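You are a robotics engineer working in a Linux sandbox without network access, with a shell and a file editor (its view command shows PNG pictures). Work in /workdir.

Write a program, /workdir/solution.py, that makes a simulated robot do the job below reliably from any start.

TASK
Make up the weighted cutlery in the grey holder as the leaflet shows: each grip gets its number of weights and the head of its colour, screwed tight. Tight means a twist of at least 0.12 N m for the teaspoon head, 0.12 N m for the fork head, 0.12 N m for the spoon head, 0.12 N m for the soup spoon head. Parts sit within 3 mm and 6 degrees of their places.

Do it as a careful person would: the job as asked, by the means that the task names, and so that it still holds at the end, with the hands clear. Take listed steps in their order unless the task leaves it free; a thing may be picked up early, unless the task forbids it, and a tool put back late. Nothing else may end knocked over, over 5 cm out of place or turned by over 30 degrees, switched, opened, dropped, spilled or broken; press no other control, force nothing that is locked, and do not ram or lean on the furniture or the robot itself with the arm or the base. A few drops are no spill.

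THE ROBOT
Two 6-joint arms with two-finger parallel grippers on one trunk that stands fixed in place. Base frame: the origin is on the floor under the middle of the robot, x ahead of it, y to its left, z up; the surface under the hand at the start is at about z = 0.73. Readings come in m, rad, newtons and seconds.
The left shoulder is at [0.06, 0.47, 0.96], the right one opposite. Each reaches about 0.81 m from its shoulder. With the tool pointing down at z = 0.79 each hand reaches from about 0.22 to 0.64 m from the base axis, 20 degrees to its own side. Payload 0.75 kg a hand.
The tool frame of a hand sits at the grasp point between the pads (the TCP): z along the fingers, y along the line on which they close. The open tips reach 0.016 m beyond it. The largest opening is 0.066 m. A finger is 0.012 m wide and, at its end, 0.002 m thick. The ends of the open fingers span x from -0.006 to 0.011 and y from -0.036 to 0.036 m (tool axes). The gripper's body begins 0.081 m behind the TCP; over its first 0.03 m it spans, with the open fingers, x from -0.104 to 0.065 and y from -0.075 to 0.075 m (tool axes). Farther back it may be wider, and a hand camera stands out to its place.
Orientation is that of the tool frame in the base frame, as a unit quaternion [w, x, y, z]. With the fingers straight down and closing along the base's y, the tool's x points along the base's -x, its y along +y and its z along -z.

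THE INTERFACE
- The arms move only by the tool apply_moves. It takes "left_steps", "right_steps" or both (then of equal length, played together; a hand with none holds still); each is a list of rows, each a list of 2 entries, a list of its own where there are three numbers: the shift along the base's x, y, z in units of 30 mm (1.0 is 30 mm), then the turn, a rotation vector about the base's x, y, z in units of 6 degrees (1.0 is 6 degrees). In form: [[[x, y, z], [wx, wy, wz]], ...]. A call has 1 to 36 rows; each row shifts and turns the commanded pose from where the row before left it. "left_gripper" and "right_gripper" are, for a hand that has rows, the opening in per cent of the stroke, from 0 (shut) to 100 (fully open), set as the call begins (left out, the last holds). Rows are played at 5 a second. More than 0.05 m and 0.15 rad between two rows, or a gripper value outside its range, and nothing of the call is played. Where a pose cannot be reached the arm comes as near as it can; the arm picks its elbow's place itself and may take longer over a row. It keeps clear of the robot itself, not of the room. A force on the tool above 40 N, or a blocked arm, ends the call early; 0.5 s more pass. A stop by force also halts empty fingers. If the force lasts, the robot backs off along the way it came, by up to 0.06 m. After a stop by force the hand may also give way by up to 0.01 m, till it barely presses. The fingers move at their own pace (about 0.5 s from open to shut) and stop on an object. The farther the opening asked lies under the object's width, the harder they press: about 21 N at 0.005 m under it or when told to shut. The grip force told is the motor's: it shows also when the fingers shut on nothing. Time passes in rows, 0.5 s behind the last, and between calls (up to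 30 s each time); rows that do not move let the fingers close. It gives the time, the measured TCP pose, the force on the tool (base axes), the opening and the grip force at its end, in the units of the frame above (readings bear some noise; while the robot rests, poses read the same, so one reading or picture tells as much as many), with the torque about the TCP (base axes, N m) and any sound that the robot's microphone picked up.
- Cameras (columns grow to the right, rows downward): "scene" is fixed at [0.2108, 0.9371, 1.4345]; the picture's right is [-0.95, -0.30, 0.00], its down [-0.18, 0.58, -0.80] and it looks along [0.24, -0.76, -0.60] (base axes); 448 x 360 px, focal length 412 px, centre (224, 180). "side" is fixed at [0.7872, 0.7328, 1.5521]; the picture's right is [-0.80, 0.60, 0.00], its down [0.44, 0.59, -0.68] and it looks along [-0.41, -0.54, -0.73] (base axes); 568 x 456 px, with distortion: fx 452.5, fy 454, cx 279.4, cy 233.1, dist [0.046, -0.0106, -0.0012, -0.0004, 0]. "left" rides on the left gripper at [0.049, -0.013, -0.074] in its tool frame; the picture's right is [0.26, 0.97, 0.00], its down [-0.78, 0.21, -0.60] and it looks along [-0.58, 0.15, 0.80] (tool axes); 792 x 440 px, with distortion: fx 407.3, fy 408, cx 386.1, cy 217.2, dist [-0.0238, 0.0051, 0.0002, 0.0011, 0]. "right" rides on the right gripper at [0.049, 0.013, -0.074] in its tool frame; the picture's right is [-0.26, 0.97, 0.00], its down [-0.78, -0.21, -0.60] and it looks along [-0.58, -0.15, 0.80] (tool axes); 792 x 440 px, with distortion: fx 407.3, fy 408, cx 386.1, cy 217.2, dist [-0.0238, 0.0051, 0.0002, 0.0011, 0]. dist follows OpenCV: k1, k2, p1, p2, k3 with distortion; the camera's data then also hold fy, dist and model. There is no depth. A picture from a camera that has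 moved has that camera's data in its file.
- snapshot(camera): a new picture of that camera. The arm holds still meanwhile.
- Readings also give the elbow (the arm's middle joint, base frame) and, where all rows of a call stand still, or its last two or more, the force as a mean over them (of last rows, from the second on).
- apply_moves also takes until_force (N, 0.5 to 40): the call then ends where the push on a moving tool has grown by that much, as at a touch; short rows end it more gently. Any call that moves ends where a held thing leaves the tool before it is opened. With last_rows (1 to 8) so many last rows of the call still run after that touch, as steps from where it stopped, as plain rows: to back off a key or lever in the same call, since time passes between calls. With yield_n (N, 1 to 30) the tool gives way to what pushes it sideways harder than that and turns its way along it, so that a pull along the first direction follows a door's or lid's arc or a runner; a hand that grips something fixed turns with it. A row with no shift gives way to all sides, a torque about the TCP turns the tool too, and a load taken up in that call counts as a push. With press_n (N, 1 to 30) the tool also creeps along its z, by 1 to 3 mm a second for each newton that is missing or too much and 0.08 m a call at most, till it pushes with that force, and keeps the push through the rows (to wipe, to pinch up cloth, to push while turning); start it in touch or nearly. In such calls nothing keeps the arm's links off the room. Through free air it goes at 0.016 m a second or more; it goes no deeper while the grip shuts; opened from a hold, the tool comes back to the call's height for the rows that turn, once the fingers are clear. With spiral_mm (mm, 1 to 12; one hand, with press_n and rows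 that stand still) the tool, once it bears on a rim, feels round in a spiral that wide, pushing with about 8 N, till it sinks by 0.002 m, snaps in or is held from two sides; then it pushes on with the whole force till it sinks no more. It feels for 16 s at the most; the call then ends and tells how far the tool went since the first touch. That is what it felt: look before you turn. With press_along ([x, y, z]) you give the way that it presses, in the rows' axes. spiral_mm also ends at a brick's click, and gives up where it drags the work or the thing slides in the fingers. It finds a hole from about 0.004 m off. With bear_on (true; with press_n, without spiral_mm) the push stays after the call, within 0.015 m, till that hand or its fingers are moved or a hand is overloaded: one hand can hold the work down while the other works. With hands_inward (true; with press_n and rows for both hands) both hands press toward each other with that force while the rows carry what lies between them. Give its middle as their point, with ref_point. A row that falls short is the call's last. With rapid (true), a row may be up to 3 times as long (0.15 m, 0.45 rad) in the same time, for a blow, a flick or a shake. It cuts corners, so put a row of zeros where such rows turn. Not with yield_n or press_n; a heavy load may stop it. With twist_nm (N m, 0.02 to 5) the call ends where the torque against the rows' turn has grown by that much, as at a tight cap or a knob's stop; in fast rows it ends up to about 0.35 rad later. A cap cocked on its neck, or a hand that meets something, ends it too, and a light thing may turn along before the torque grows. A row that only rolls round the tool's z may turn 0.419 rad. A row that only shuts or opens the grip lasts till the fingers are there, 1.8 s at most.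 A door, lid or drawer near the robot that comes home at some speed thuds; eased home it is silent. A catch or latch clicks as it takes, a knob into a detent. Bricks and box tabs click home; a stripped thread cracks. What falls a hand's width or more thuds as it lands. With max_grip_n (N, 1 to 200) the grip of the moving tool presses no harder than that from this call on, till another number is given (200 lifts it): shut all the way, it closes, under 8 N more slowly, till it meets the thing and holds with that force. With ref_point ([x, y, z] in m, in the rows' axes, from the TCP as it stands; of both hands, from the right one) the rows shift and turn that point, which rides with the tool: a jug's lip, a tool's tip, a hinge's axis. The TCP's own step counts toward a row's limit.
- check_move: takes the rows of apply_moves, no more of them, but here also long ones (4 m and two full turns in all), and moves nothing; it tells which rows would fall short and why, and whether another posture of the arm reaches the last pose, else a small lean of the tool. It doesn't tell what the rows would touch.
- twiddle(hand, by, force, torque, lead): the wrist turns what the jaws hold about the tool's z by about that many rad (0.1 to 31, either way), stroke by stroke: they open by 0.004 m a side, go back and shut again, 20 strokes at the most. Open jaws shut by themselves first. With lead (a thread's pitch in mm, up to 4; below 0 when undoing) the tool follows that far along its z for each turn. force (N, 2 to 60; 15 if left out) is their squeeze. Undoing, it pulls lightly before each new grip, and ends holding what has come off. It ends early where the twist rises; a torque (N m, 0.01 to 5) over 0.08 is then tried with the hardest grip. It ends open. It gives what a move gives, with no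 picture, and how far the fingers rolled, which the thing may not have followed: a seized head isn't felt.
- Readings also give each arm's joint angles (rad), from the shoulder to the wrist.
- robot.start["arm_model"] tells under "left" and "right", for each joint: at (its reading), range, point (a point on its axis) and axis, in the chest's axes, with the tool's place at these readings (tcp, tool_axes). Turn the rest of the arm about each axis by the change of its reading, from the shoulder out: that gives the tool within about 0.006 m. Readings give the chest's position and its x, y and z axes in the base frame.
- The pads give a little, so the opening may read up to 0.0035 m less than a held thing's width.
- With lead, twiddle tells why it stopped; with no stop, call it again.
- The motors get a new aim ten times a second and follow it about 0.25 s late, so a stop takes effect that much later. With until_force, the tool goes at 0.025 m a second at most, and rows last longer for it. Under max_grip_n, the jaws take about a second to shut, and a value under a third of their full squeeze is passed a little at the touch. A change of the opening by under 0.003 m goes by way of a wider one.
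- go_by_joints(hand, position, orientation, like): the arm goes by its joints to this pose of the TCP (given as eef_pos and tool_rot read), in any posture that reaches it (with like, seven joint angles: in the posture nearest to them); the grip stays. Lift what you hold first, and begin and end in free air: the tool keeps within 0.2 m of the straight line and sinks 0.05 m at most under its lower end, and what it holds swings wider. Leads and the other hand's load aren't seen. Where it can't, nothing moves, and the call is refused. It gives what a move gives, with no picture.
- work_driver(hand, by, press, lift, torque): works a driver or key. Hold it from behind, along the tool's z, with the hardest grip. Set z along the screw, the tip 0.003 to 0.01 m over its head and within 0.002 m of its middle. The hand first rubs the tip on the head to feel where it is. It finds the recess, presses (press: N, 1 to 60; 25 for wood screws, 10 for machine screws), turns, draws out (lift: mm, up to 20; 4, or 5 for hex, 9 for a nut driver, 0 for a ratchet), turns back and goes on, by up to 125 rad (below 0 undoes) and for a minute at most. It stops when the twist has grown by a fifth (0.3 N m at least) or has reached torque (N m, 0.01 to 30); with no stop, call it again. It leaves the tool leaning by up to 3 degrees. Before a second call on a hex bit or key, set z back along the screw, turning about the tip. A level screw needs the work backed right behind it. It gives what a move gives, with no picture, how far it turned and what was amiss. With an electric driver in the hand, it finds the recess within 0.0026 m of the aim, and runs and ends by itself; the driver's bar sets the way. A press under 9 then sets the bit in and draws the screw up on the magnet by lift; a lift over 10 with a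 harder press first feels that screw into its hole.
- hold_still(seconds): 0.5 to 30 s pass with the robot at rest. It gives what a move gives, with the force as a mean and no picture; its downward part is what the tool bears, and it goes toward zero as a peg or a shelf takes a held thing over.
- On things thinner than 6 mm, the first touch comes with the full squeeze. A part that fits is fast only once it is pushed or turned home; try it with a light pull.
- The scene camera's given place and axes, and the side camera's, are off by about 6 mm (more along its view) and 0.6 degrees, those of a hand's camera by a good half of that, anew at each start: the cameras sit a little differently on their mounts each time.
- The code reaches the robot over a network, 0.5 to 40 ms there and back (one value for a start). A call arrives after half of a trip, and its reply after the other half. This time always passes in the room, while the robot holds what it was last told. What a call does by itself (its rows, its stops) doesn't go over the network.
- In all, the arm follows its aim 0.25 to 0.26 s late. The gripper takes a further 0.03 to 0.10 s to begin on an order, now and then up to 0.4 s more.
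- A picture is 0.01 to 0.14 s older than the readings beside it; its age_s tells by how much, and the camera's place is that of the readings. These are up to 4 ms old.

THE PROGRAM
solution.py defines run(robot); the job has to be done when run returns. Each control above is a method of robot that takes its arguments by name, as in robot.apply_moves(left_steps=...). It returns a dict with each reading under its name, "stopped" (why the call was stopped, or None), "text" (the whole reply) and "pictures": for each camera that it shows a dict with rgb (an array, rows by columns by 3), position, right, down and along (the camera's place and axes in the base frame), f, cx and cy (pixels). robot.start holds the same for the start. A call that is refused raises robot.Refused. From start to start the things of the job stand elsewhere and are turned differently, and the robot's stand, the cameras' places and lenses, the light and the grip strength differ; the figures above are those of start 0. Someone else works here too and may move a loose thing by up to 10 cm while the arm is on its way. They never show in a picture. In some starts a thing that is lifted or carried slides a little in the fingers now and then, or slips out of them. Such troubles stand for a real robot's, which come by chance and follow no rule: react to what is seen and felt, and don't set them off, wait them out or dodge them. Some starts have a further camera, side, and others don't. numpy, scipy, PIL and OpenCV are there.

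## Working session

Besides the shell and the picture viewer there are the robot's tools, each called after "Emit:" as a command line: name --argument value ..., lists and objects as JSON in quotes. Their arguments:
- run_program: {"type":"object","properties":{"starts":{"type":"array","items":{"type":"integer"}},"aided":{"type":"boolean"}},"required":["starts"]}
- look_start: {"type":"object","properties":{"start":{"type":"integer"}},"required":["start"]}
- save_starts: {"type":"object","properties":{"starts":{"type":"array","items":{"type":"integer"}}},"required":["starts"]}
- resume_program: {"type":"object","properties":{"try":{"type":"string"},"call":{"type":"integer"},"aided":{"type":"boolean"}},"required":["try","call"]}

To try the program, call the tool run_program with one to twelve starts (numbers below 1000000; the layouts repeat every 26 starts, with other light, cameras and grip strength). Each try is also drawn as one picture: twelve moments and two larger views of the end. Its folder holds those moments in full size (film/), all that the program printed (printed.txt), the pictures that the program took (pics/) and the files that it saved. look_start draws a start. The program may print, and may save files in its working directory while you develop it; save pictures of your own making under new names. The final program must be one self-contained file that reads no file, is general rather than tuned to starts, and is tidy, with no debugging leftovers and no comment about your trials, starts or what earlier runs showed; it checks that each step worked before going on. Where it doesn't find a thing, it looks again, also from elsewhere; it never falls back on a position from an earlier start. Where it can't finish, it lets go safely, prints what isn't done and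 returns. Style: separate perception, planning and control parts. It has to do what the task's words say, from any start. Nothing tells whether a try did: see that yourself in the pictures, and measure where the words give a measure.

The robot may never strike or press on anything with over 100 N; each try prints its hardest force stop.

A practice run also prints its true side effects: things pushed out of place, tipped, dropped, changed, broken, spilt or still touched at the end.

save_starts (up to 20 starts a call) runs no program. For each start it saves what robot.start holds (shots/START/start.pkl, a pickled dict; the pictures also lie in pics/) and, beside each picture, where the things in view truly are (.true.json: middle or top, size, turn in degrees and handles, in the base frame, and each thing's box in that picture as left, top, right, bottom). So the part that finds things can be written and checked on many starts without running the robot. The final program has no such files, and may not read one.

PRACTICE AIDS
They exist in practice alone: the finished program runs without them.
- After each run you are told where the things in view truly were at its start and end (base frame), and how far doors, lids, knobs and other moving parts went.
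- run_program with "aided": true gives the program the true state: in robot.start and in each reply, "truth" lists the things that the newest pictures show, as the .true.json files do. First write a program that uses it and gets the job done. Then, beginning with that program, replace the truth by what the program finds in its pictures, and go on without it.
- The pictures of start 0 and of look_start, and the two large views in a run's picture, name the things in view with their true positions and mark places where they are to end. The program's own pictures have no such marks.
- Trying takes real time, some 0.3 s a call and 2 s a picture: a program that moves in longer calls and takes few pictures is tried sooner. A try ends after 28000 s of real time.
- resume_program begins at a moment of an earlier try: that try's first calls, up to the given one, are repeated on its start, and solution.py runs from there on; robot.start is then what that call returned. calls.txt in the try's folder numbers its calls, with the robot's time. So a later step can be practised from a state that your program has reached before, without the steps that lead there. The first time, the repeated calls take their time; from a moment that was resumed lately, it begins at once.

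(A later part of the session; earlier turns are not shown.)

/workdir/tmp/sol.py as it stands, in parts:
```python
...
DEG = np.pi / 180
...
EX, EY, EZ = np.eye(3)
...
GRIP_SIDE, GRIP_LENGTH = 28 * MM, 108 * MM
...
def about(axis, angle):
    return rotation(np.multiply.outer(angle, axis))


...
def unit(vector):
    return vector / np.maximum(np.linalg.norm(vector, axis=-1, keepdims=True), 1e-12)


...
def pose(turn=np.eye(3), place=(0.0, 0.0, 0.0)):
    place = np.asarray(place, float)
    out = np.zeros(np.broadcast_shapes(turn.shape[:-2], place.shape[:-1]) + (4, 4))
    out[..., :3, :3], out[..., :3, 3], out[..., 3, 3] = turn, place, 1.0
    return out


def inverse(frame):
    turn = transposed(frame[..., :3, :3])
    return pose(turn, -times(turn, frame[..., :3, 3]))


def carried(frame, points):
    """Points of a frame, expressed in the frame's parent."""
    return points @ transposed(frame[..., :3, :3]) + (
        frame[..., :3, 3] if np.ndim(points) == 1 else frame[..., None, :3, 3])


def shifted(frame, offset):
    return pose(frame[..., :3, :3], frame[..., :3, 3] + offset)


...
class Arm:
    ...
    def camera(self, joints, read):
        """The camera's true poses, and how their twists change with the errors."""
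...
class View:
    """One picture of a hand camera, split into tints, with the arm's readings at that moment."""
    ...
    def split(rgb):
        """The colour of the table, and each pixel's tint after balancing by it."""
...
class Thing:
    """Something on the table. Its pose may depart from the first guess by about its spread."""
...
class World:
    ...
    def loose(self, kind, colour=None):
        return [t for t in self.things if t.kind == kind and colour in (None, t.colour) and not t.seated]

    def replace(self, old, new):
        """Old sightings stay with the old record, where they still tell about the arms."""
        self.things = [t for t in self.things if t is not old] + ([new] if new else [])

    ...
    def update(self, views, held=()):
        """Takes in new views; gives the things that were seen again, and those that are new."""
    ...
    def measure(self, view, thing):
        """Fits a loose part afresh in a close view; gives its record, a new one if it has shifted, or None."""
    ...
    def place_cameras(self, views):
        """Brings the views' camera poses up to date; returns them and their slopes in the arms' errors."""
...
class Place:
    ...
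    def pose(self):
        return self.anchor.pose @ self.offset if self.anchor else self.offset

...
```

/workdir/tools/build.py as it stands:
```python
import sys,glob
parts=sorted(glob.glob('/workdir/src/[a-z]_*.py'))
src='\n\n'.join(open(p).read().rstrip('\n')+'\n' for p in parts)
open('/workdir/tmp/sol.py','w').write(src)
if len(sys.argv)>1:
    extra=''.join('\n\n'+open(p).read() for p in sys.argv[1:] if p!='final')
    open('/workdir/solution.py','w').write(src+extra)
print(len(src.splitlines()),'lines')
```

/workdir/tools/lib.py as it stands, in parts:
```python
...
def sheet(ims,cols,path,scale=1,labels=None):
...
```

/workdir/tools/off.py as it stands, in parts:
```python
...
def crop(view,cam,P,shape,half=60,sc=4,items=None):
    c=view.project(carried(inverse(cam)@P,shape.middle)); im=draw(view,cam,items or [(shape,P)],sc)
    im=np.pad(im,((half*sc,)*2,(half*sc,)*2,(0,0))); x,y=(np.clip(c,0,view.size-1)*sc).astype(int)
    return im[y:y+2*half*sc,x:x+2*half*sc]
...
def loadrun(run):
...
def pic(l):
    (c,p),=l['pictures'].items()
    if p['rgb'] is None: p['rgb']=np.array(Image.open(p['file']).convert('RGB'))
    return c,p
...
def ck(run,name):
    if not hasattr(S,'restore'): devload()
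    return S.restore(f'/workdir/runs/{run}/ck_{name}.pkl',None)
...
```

View /workdir/tmp/v.png

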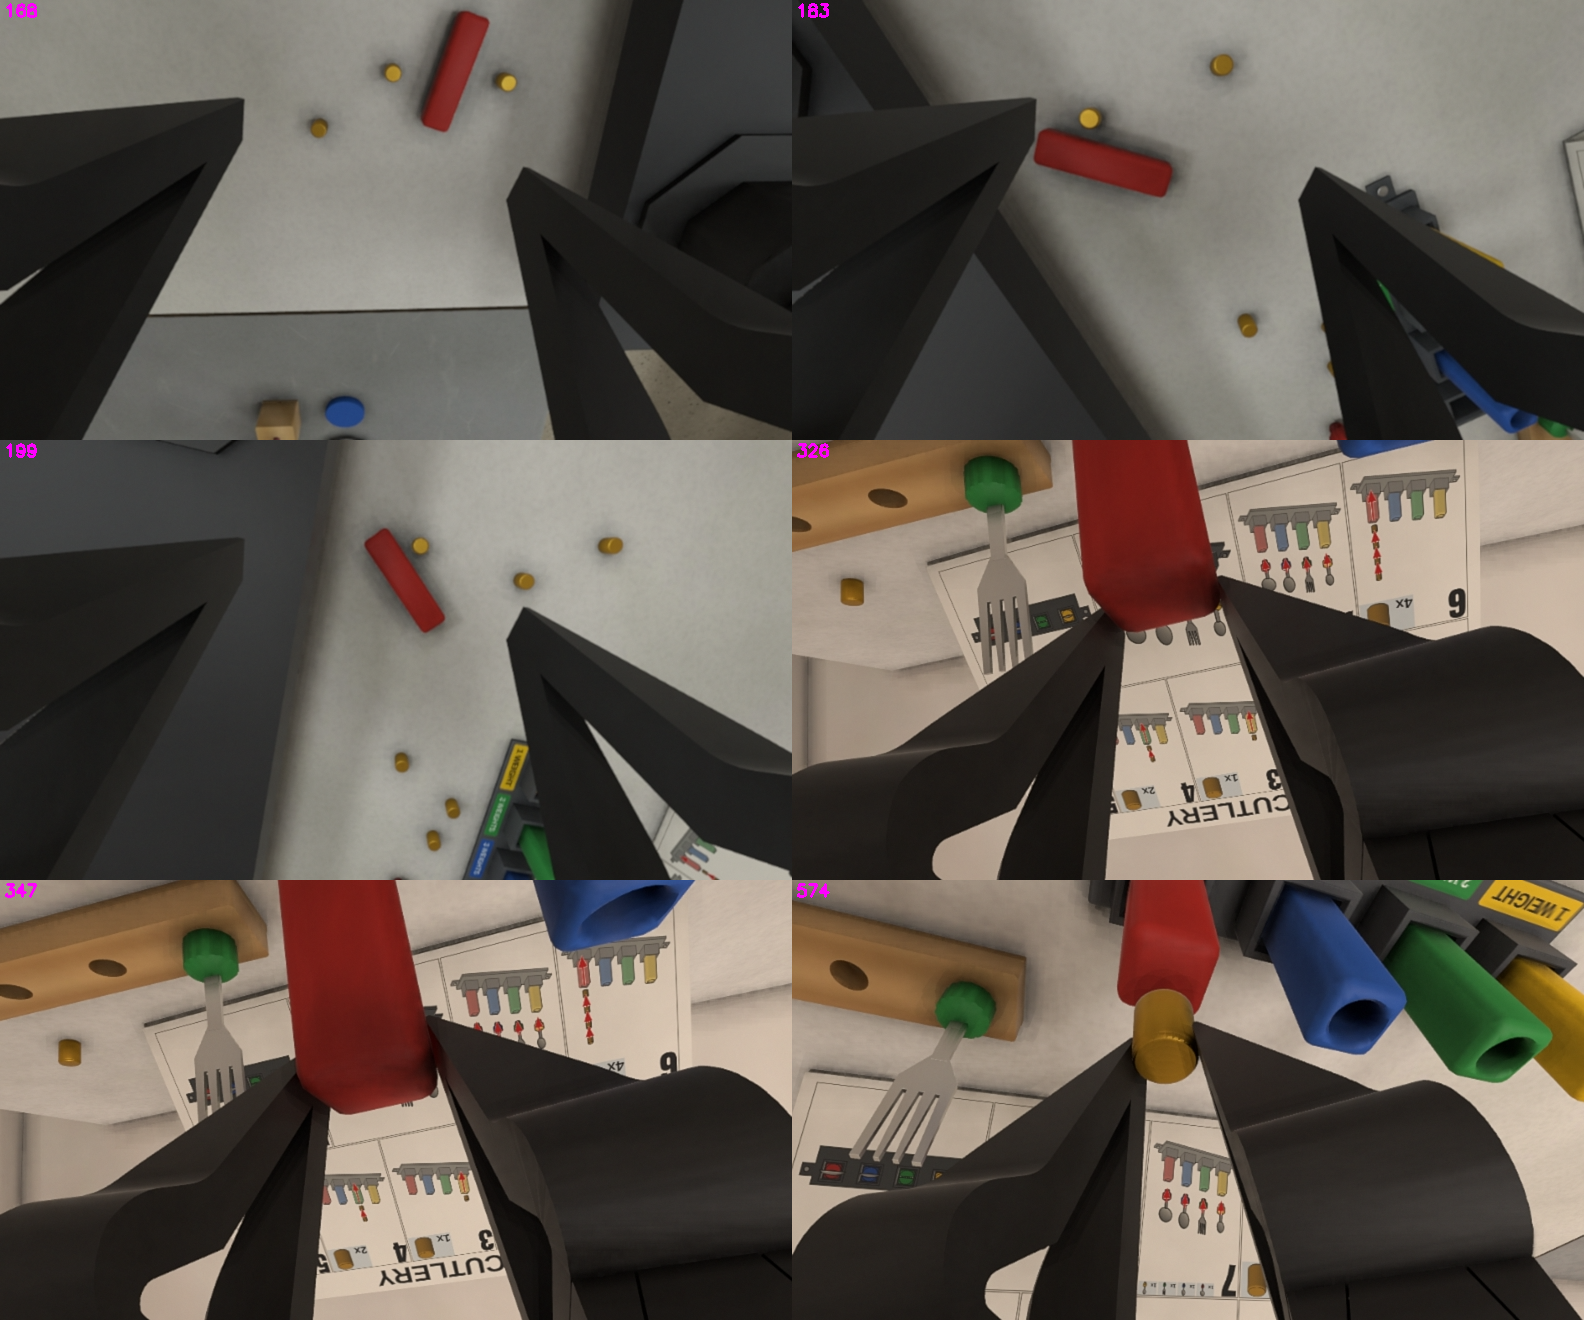

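```bash
cd /workdir && sed -n '/^\[171\]/,/^\[200\]/p' runs/025_start18/notes.txt | cut -c1-130 | head -14; echo; sed -n '/^\[438\]/,$p' runs/025_start21/notes.txt | cut -c1-130 | head -8; echo; sed -n '/^\[84\]/,/^\[130\]/p' runs/025_start25/notes.txt | cut -c1-100 | head; grep "bore" runs/025_start17/notes.txt | tail -8; grep -B3 -A3 "RIM" runs/025_start19/notes.txt | cut -c1-100; cat > tmp/v2.py <<'E'
from off import *
ims=[];lab=[]
for a in sys.argv[1:]:
    run,cs=a.split(':'); L,X=loadrun(run)
    for c in cs.split(','):
        c=max(k for k in range(1,int(c)+1) if L[k]['call']=='snapshot'); ims.append(pic(L[c])[1]['rgb']); lab.append(run[9:]+':'+str(c))
sheet(ims,3,'/workdir/tmp/v.png',0.66,lab)
E
./py tmp/v2.py 025_start18:177,179,185 025_start21:442,444 025_start19:113 025_start24:112,114,330 025_start25:110,116,118
```

```text
[171] SETBACK the hand was stopped [0.56 0.34 0.85]
[175] held None
[176] arrive [-2.05 -1.17  0.28  2.14 -9.03 24.42]
[180] STOP stopped in row 3 (left hand): the force on the tool passed its limit at 40 N (the readings are from after the stop); th
[181] SETBACK the hand was stopped [0.31 0.13 0.83]
[183] held [ 0.93 -0.35  0.12  1.85 -1.27  7.85]
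[185] held [ 0.04  0.01  0.17 -0.04  0.01  0.03]
[186] arrive [ 0.11  0.21 -0.25 -0.49  0.36  8.65]
[188] in 1.916 -1.029 0 [ 0.17  0.65 -1.03] [0.29 0.05 0.03] [-1.8, 2.6, 3.3]
[189] open []
[191] confirm yellow grip True [-0.02  0.02  0.43 -0.26  0.81 -0.03]
[204] PLAN yellow grip [0.31 0.14] left lean 10 direct
[208] arrive [ 0.08  0.1  -0.15 -0.19  0.59  3.6 ]
[213] pick yellow grip [-0.32 -0.13  0.13  0.29 -0.46 -0.89] width 0.0267

[438] shows 3073 0
[438] CHECKPOINT weight_red3
[438] PLAN brass weight [ 0.56 -0.08] right lean 52 [0.33 0.  ]
[442] SETBACK things have shifted by the brass weight None
[442] PLAN brass weight [ 0.56 -0.08] right lean 52 [0.33 0.  ]
[444] SETBACK things have shifted by the brass weight None
[444] PLAN brass weight [ 0.56 -0.08] right lean 52 [0.33 0.  ]
[446] SETBACK things have shifted by the brass weight None

[84] SETBACK the arm was stopped on its way [ 0.55 -0.2   0.85]
[91] MISSING 1 ['grey holder', 'red grip', 'green grip', 'blue grip', 'yellow grip', 'wood rack', 'b
[113] PLAN green head [ 0.58 -0.25] right lean 46 [ 0.31 -0.18]
[116] SETBACK the green head is not where it was [ 0.58 -0.25  0.76]
[123] PLAN green head [ 0.58 -0.24] right lean 47 [ 0.31 -0.18]
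[126] SETBACK the green head is not where it was [ 0.58 -0.25  0.76]
[133] PLAN green head [ 0.58 -0.25] right lean 45 [ 0.31 -0.18]
[136] SETBACK the green head is not where it was [ 0.58 -0.25  0.76]
[143] PLAN green head [ 0.58 -0.24] right lean 47 [ 0.31 -0.18]
[146] SETBACK the green head is not where it was [ 0.58 -0.24  0.76]
[146] bore green grip 1 0.3986 53.5 71.5
[152] bore green grip 1 0.3465 54.5 72.5
[152] bore green grip 1 0.642 51 71.5
[158] bore green grip 1 0.2619 52 70
[158] bore green grip -1 0.2521 55 60.5
[111] held None
[115] held None
[116] arrive [-1.37 -0.51  0.81  2.13 -2.87 51.45]
[119] RIM 0.2011 27.45 8 [ 5.57 -5.43 19.45]
[122] held None
[123] arrive [-1.46 -0.78  0.69  2.69 -3.4  50.76]
[126] RIM 0.496 27.44 8 [ 4.75 -4.29 19.44]
[129] held None
[130] arrive [ 0.74 -0.14 -0.13  0.96  2.5  32.43]
[137] in 1.986 -1.72 8 [ 0.3   2.15 -9.72] [-0.11  1.15  0.11] [1.2, -1.0, 2.7]
```

View /workdir/tmp/v.png

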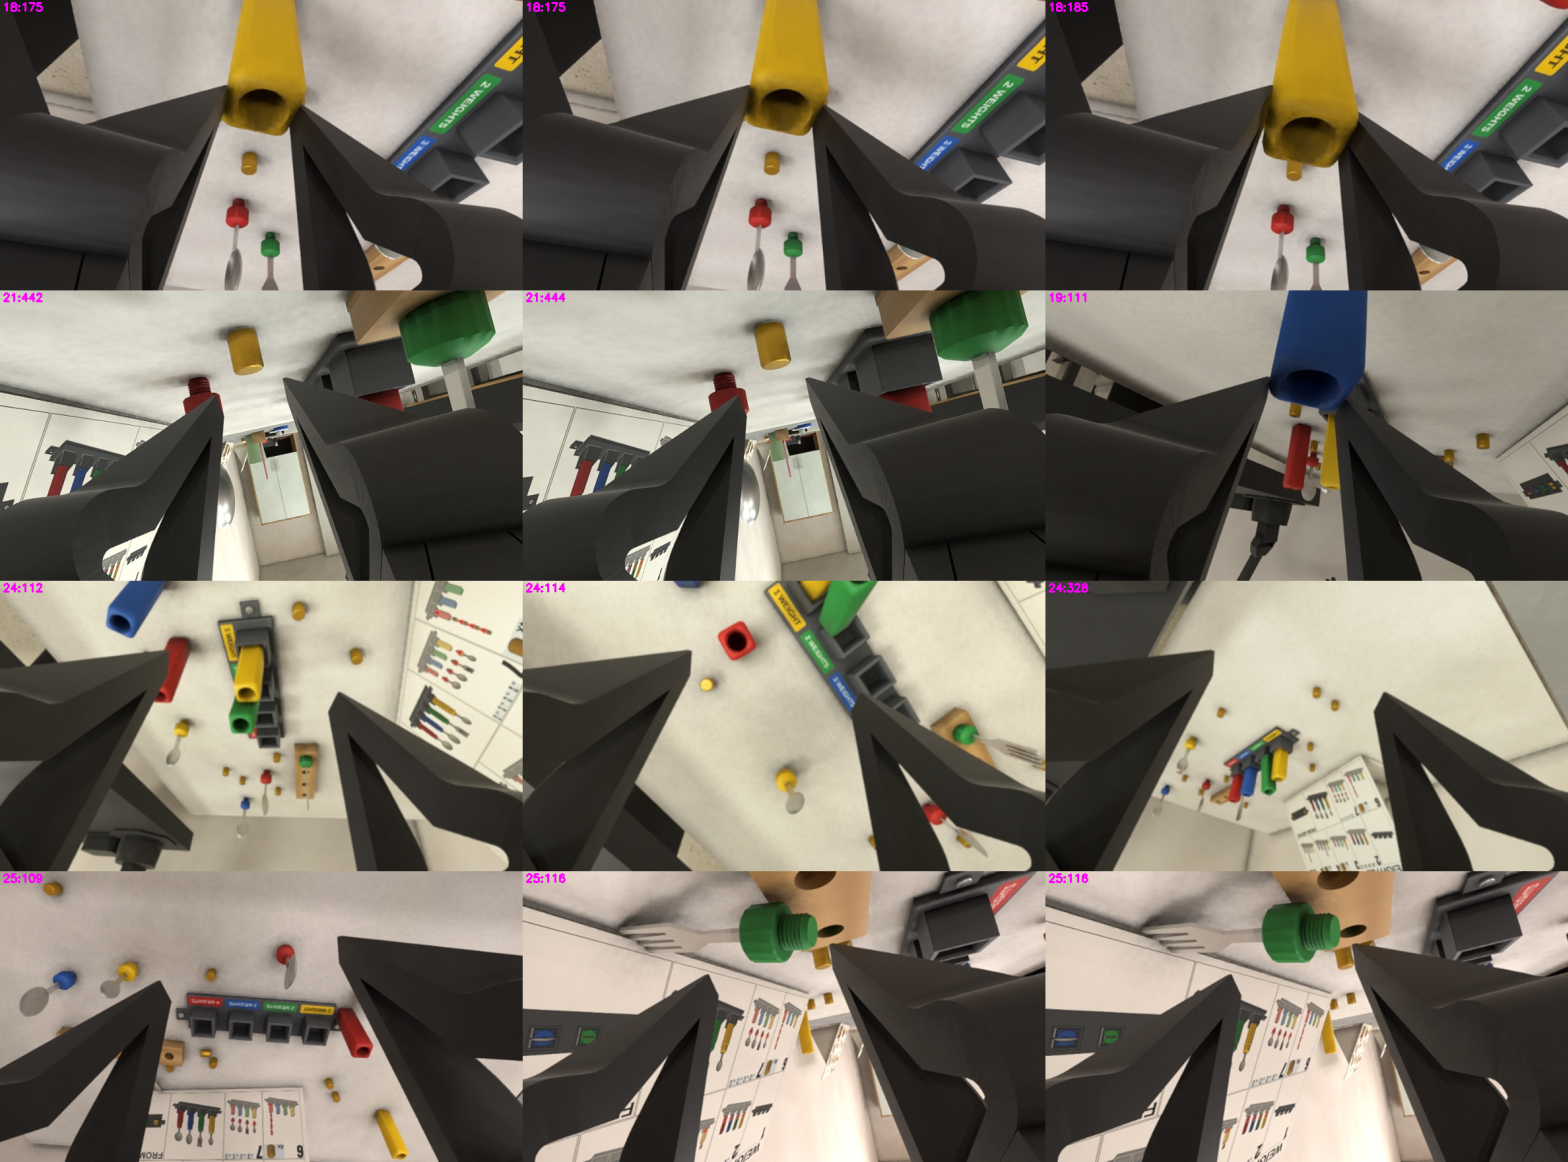

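```bash
cd /workdir && sed -n '/^Shape\|^class Shape\|^def make_shape/,$p' src/c_vision.py | head -150 | cut -c1-140; grep -n "^class\|^def\|    def " src/c_vision.py | tail -22
```

```text
class Shape:
    """A thing's look: convex pieces, each with a tint, and coarse solids that hide what is behind."""

    def __init__(self, pieces):
        self.pieces = pieces
        slabs = np.array([EX, EY, EZ, unit(EX + EY), unit(EX - EY), EZ])
        normals = np.r_[slabs, -slabs]
        self.solids = np.array([np.c_[normals, -(corners @ normals.T).max(0)] for corners, _ in pieces])
        self.tints = np.array([tint for _, tint in pieces])
        corners = np.concatenate([corners for corners, _ in pieces])
        self.middle = (corners.min(0) + corners.max(0)) / 2
        self.radius = np.linalg.norm(corners - self.middle, axis=1).max()


@functools.cache
def make_shape(kind, colour):
    if kind == "grip":
        half = GRIP_SIDE / 2
        return Shape([(rounded_box([-half, -half, 0], [half, half, GRIP_LENGTH], 5 * MM), TINT[colour])])
    if kind == "weight":
        r, h, c = WEIGHT_RADIUS, WEIGHT_LENGTH, 1 * MM
        return Shape([(lathe([(r - c, 0), (r, c), (r, h - c), (r - c, h)]), GOLD)])
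    if kind == "head":
        r = COLLAR_RADIUS
        collar = lathe([(r, STUB_LENGTH), (r, COLLAR_TOP), (r / 2, COLLAR_TOP + 4 * MM)])
        stub = lathe([(STUB_RADIUS - MM, 0), (STUB_RADIUS, MM), (STUB_RADIUS, STUB_LENGTH)])
        return Shape([(collar, TINT[colour]), (stub, TINT[colour])])
    if kind == "rack":
        return Shape([(box(RACK_SIZE * [-0.5, -0.5, 0], RACK_SIZE * [0.5, 0.5, 1]), WOOD)])
    pieces = [(box([-11.8, side * 131.7, 0], [11.8, side * 153.7, 3]) * MM, DARK) for side in (-1, 1)]
    pieces += [(box([-45.3, y, 0], [27.65, y + 87.8, 6.3]) * MM, DARK) for y in (-131.7, -43.9, 43.9)]
    for name in RECIPE:
        half = SOCKET_SIDE / 2
        pieces += [(socket_place(name) + box([-half, -half, 0], [half, half, SOCKET_RIM - PLATE_TOP]), DARK),
                   (label_place(name) + box(-LABEL_HALF, LABEL_HALF), TINT[name])]
    return Shape(pieces)


def planes_in(frame, solids):
    """Solids given in a frame, expressed in the frame's parent."""
    normals = solids[..., :3] @ frame[:3, :3].T
    return np.concatenate([normals, solids[..., 3:] - normals @ frame[:3, 3:]], -1)


def ray_depths(rays, solids):
    """For rays (x, y, 1) from the camera: the depth at which each enters each solid, or infinity."""
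    planes = solids.transpose(1, 0, 2).astype(np.float32)
    slope = planes[..., :3] @ rays.T.astype(np.float32) + np.float32(1e-12)
    depth = -planes[..., 3:] / slope
    enter, leave = np.where(slope < 0, depth, 0).max(0), np.where(slope > 0, depth, np.inf).min(0)
    return np.where(enter <= leave, enter, np.inf).T


class View:
    """One picture of a hand camera, split into tints, with the arm's readings at that moment."""

    def __init__(self, arm, reading, picture):
        self.arm = arm
        self.joints = joints_read(reading, arm.hand)
        self.read = pose(camera_axes(picture) @ arm.mount[:3, :3].T, reading[arm.hand + "_eef_pos"])
        self.width = reading[arm.hand + "_grip_width"]
        self.focal = np.array([picture["f"], picture.get("fy", picture["f"])])
        self.centre = np.array([picture["cx"], picture["cy"]])
        self.distortion = np.array(picture.get("dist", np.zeros(5)), float)
        self.rgb = np.ascontiguousarray(picture["rgb"])
        self.size = np.array(self.rgb.shape[1::-1])
        self.white, self.tints = self.split(self.rgb)
        self.fingers = np.array([faces(corners) for corners in finger_bodies(self.width)])
        self.jitter = np.zeros(6)
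        self.camera = arm.true_pose(self.joints, self.read) @ arm.camera_mount()

    @staticmethod
    def split(rgb):
        """The colour of the table, and each pixel's tint after balancing by it."""
        image = cv2.GaussianBlur(rgb, (0, 0), 0.6).astype(np.float32)
        sample = image[::4, ::4].reshape(-1, 3)
        plain = sample[sample.min(1) >= 0.7 * sample.max(1)]
        white = np.median(plain[plain.max(1) >= 0.6 * np.percentile(plain.max(1), 95)], 0) + 1
        hue, saturation, value = cv2.split(cv2.cvtColor(image / white, cv2.COLOR_RGB2HSV))
        tints = np.where(value < 0.47, DARK, LIGHT).astype(np.uint8)
        lit = saturation * value > 0.05
        for tint, low, high, least in ((RED, 0, 16, 0.42), (RED, 340, 360, 0.42), (WOOD, 22, 39, 0.25),
                                       (GOLD, 36, 62, 0.54), (GREEN, 100, 165, 0.34), (BLUE, 200, 245, 0.42)):
            tints[lit & (hue >= low) & (hue <= high) & (saturation > least)] = tint
        return white, tints

    def drop_picture(self):
        self.rgb = self.tints = None

    def local(self, frame):
        """A pose as the arm's model has to aim at it, near where this picture was taken."""
        modelled = self.arm.true_pose(self.joints, self.read) @ self.arm.camera_mount()
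        return modelled @ inverse(self.camera) @ frame

    def project(self, points):
        """Pixels of points given in the camera's frame."""
        depth = np.maximum(points[..., 2], 1e-3)
        x, y = points[..., 0] / depth, points[..., 1] / depth
        k1, k2, p1, p2, _ = self.distortion
        square = np.minimum(x * x + y * y, 4.0)
        scale = 1 + square * (k1 + k2 * square) + 2 * (p2 * x + p1 * y)
        return np.stack([x * scale + p2 * square, y * scale + p1 * square], -1) * self.focal + self.centre

    def rays(self, pixels):
        rays = np.concatenate([(pixels - self.centre) / self.focal, np.ones_like(pixels[..., :1])], -1)
        for _ in range(3):
            rays[..., :2] += (pixels - self.project(rays)) / self.focal
        return rays

    def on_level(self, pixels, z):
        """Where the rays through these pixels meet a level plane."""
        rays, eye = self.rays(np.asarray(pixels, float)) @ self.camera[:3, :3].T, self.camera[:3, 3]
        return eye + rays * (z - eye[2]) / np.minimum(rays[..., 2:], -0.02)

    def contains(self, pixels, border=3):
        return np.all((pixels >= border) & (pixels <= self.size - 1 - border), -1)

    def sample(self, image, pixels, how=cv2.INTER_LINEAR):
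        return cv2.remap(image, pixels.astype(np.float32), None, how, borderMode=cv2.BORDER_REPLICATE)

    def finger_solids(self):
        return planes_in(inverse(self.arm.camera_mount()), self.fingers)

    def free_of_fingers(self):
        """A mask of the pixels that are well clear of the fingers."""
        coarse = grid(np.arange(0, self.size[1], 8.0), np.arange(0, self.size[0], 8.0))[:, ::-1] + 4
        free = np.isinf(ray_depths(self.rays(coarse), self.finger_solids())).all(1)
        free = cv2.erode(free.reshape(-1, len(range(0, self.size[0], 8))).astype(np.uint8), np.ones((5, 5)))
        return cv2.resize(free, None, fx=8, fy=8, interpolation=cv2.INTER_NEAREST)

    def sharpened(self, pixels, normals, offsets):
        """Edge offsets along the normals, refined to the middle of the step in colour."""
        steps = np.arange(-2.5, 2.6, 0.5)
        for _ in range(2):
            line = pixels[:, None] + (offsets[:, None] + steps)[..., None] * normals[:, None]
            profile = self.sample(self.rgb, line).astype(float)
            rise = np.einsum("nsc,nc->ns", np.diff(profile, axis=1), profile[:, -1] - profile[:, 0])
            rise = np.maximum(rise, 0) ** 1.5 + 1e-9
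            offsets = offsets + rise @ (steps[1:] - 0.25) / rise.sum(1)
        return offsets

    def edges(self, pixels, normals, tints, reach):
        """Along each normal, the nearest place where the tint ends, and whether there is one."""
        steps = np.arange(-reach - 2, reach + 3)
        line = pixels[:, None] + steps[:, None] * normals[:, None]
        seen = self.sample(self.tints, line, cv2.INTER_NEAREST)
        inside = seen == tints[:, None]
        outside = ~inside & self.contains(line, 0)
        ends = inside[:, :-3] & inside[:, 1:-2] & outside[:, 2:-1] & outside[:, 3:]
        places = steps[1:-2] + 0.5
91:    def split(rgb):
105:    def drop_picture(self):
108:    def local(self, frame):
113:    def project(self, points):
122:    def rays(self, pixels):
128:    def on_level(self, pixels, z):
133:    def contains(self, pixels, border=3):
136:    def sample(self, image, pixels, how=cv2.INTER_LINEAR):
139:    def finger_solids(self):
142:    def free_of_fingers(self):
149:    def sharpened(self, pixels, normals, offsets):
160:    def edges(self, pixels, normals, tints, reach):
173:def outline(view, shape, placed):
198:def pixel_slopes(view, places, normals, origin):
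205:def edge_rows(view, shape, placed, others, reach):
228:class Fit:
237:    def __init__(self, shape, guess, spread, sights, search):
257:    def step(self, rows, drift, spread):
268:    def evidence(self, index):
277:def finger_edges(width):
287:def fit_mount(arm, views):
294:    def seen_from(mount):
```

```bash
cd /workdir && cat > tmp/w9.py <<'E'
from off import *
r='025_start21'; L,X=loadrun(r); w=ck(r,'weight_red3')[0].world
for i in (442,444,446):
    c,p=pic(L[i]); v=View(w.arms[c],L[i],p); w.place_cameras([v]); t=w.loose('weight')[0]; print(len(w.loose('weight')),t.pose[:3,3]*1000,t.guess[:3,3]*1000)
    f=w.measure(v,t); print(f is t, f.pose[:3,3]*1000); seen,new=w.update([v]); print([(str(n),n.middle,n.upright) for n in new],[str(s) for s in seen],f.pose[:3,3]*1000,v.jitter*U)
E
./py tmp/w9.py
```

```text
1 [559.94 -82.69 730.19] [563.51 -79.06 730.  ]
False [562.02 -85.79 732.69]
[] ['grey holder', 'red head', 'brass weight', 'green head'] [560.22 -81.12 730.05] [-0.03  0.02  0.07 -0.8   0.3  -0.5 ]
1 [560.22 -81.12 730.05] [562.02 -85.79 730.  ]
False [561.26 -86.02 732.84]
[] ['grey holder', 'red head', 'brass weight', 'green head'] [560.02 -81.21 730.05] [-0.03  0.01  0.04 -0.56  0.34 -0.63]
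1 [560.02 -81.21 730.05] [561.26 -86.02 730.  ]
False [560.98 -85.94 732.7 ]
[] ['grey holder', 'red head', 'brass weight', 'green head'] [559.93 -81.23 730.06] [-0.03  0.    0.03 -0.52  0.31 -0.56]
```

```bash
cd /workdir && sed -n 205,275p src/c_vision.py
```

```text
def edge_rows(view, shape, placed, others, reach):
    """Slopes and offsets of the outline's edges that were found, and how many were to be seen.

    others holds the solids of all else in the camera's frame, and their tints.
    """
    places, pixels, normals, piece = outline(view, shape, placed)
    if len(places) == 0:
        return np.zeros((0, 6)), np.zeros(0), 0
    solids = np.concatenate([planes_in(placed, shape.solids), others[0]])
    tints, own = np.r_[shape.tints, others[1]], shape.tints[piece]
    foreign = np.arange(len(solids)) != piece[:, None]
    rays, outward = places / places[:, 2:], np.c_[normals / view.focal, np.zeros(len(normals))]
    beyond, within = ray_depths(rays + 3 * outward, solids), ray_depths(rays - 2 * outward, solids)
    hidden = np.minimum(beyond, within) < places[:, 2:] * 0.975
    merged = np.isfinite(beyond) & ((tints == own[:, None]) | (own[:, None] == DARK))
    clear = ~np.any((hidden | merged) & foreign, 1)
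    if not clear.any():
        return np.zeros((0, 6)), np.zeros(0), 0
    places, pixels, normals = places[clear], pixels[clear], normals[clear]
    offsets, found = view.edges(pixels, normals, own[clear], reach)
    return pixel_slopes(view, places, normals, placed[:3, 3])[found], offsets[found], len(places)


class Fit:
    """A shape's pose fitted to its outline in one or more views.

    sights is a list of (view, camera pose, others). spread tells how far each part of the twist may
    go from the guess, and search how far off the outline is looked for at first.
    """

    EDGE_NOISE, SWELL = 0.5, 0.3

    def __init__(self, shape, guess, spread, sights, search):
        self.pose = guess
        for share in (1.0, 0.7, 0.3, 0.0):
            rows = []
            for view, camera, others in sights:
                placed = inverse(camera) @ self.pose
                depth = max(carried(placed, shape.middle)[2], 0.05)
                reach = int(np.clip(share * search * view.focal[0] / depth, 3, 45))
                slopes, offsets, count = edge_rows(view, shape, placed, others, reach)
                rows.append((slopes @ np.kron(np.eye(2), camera[:3, :3].T), offsets, count, reach))
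            step = self.step(rows, difference(self.pose, guess), spread)
            self.pose = nudged(self.pose, step)
        self.rows = [(slopes, offsets - slopes @ step) for slopes, offsets, _, _ in rows]
        self.expected = np.array([row[2] for row in rows])
        self.matched = np.array([np.sum(np.abs(offsets) < 1.3) for _, offsets in self.rows])
        self.quality = self.matched.sum() / max(self.expected.sum(), 1)
        self.convincing = self.quality >= 0.55 and self.matched.sum() >= 12
        self.beyond_doubt = self.quality >= 0.8 and self.matched.sum() >= min(60, 0.6 * sum(
            len(outline(view, shape, inverse(camera) @ self.pose)[0]) for view, camera, _ in sights))

    def step(self, rows, drift, spread):
        slopes, offsets = (np.concatenate([row[k] for row in rows]) for k in (0, 1))
        scale = np.concatenate([np.full(len(row[1]), row[3] / 3.0) for row in rows])
        step = np.zeros(6)
        for narrowing in (1.5, 1.0, 0.7):
            noise = self.EDGE_NOISE * scale
            weights = 1 / (1 + ((offsets - slopes @ step) / (narrowing * scale)) ** 2) ** 2 / noise ** 2
            normal = slopes.T @ (slopes * weights[:, None]) + np.diag(spread ** -2.0)
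            step = np.linalg.solve(normal, slopes.T @ (weights * offsets) - drift / spread ** 2)
        return step

    def evidence(self, index):
        """One view's edges boiled down to (A, b): a twist x from the pose costs |A x - b|^2."""
        slopes, offsets = self.rows[index]
        weights = 1 / (1 + (offsets / 0.8) ** 2) / self.EDGE_NOISE
        table = np.c_[np.ones(len(offsets)), slopes, offsets] * weights[:, None]
        upper = np.linalg.qr(np.r_[table, np.diag([1 / self.SWELL] + [1e-6] * 7)], "r")
        return upper[1:7, 1:7], upper[1:7, 7]
```

```bash
cd /workdir && cat > tmp/w10.py <<'E'
from off import *
ims=[];lab=[]
for r,col,ckn,rng in (('025_start17','green','grip3',range(213,262)),('025_start16','red','grip3',range(182,230))):
    L,X=loadrun(r); w=ck(r,ckn)[0].world; V=[]
    for i in rng:
        if L[i]['call']=='snapshot':
            c,p=pic(L[i]); v=View(w.arms[c],L[i],p); v.call=i; w.place_cameras([v]); V.append(v)
    V=[v for v in V if v.camera[2,3]>1.0]
    if r.endswith('17'): V=V[-9:]
    for t in w.loose('grip',col): w.replace(t,None)
    w.update(V[:6]); G=w.loose('grip',col); print(r,[(g.middle,g.pose[:3,2]) for g in G])
    if not G:
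        G=[Thing('grip',col,pose(about(EZ,-8*DEG)@about(EY,np.pi/2),[.308-.054,.097,.744]))]
    g=G[0]; rows=[]
    for v in V:
        placed=inverse(v.camera)@g.pose
        rows.append((max(-s*placed[:3,2]@unit(carried(placed,EZ*h)) for h,s in ((0,-1),(GRIP_LENGTH,1))),v))
    for f,v in sorted(rows,key=lambda x:-x[0])[:5]:
        ims.append(crop(v,v.camera,g.pose,g.shape,75,2,items=[(g.shape,shifted(g.pose,EZ*-50))])); lab.append(f'{v.call} {f:.2f}')
sheet(ims,5,'/workdir/tmp/v.png',1,lab)
E
./py tmp/w10.py;  sed -n '/^\[212\]/,/^\[260\]/p' runs/025_start17/notes.txt | cut -c1-200 | grep -v "arrive\|held\|pick\|open\|down\| in " | head
```

```text
025_start17 [(array([0.32, 0.09, 0.74]), array([-0.99,  0.15, -0.  ]))]
025_start16 [(array([0.27, 0.3 , 0.74]), array([-0.73,  0.68,  0.  ]))]
[212] SETBACK the arm was stopped on its way [0.31 0.09 0.91]
[218] MISSING 1 ['grey holder', 'red head', 'blue head', 'yellow head', 'wood rack', 'green head', 'blue grip', 'yellow grip', 'red grip', 'green grip'] 10
[224] MISSING 1 ['grey holder', 'red head', 'blue head', 'yellow head', 'wood rack', 'green head', 'blue grip', 'yellow grip', 'red grip', 'green grip'] 10
[230] MISSING 1 ['grey holder', 'red head', 'blue head', 'yellow head', 'wood rack', 'green head', 'blue grip', 'yellow grip', 'red grip', 'green grip'] 10
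[236] SETBACK a grip is not to be found None
[236] MISSING 1 ['grey holder', 'red head', 'blue head', 'yellow head', 'wood rack', 'green head', 'blue grip', 'yellow grip', 'red grip', 'green grip'] 10
[242] MISSING 1 ['grey holder', 'red head', 'blue head', 'yellow head', 'wood rack', 'green head', 'blue grip', 'yellow grip', 'red grip', 'green grip'] 10
[248] MISSING 1 ['grey holder', 'red head', 'blue head', 'yellow head', 'wood rack', 'green head', 'blue grip', 'yellow grip', 'red grip', 'green grip'] 10
[254] SETBACK a grip is not to be found None
[254] MISSING 1 ['grey holder', 'red head', 'blue head', 'yellow head', 'wood rack', 'green head', 'blue grip', 'yellow grip', 'red grip', 'green grip'] 10
```

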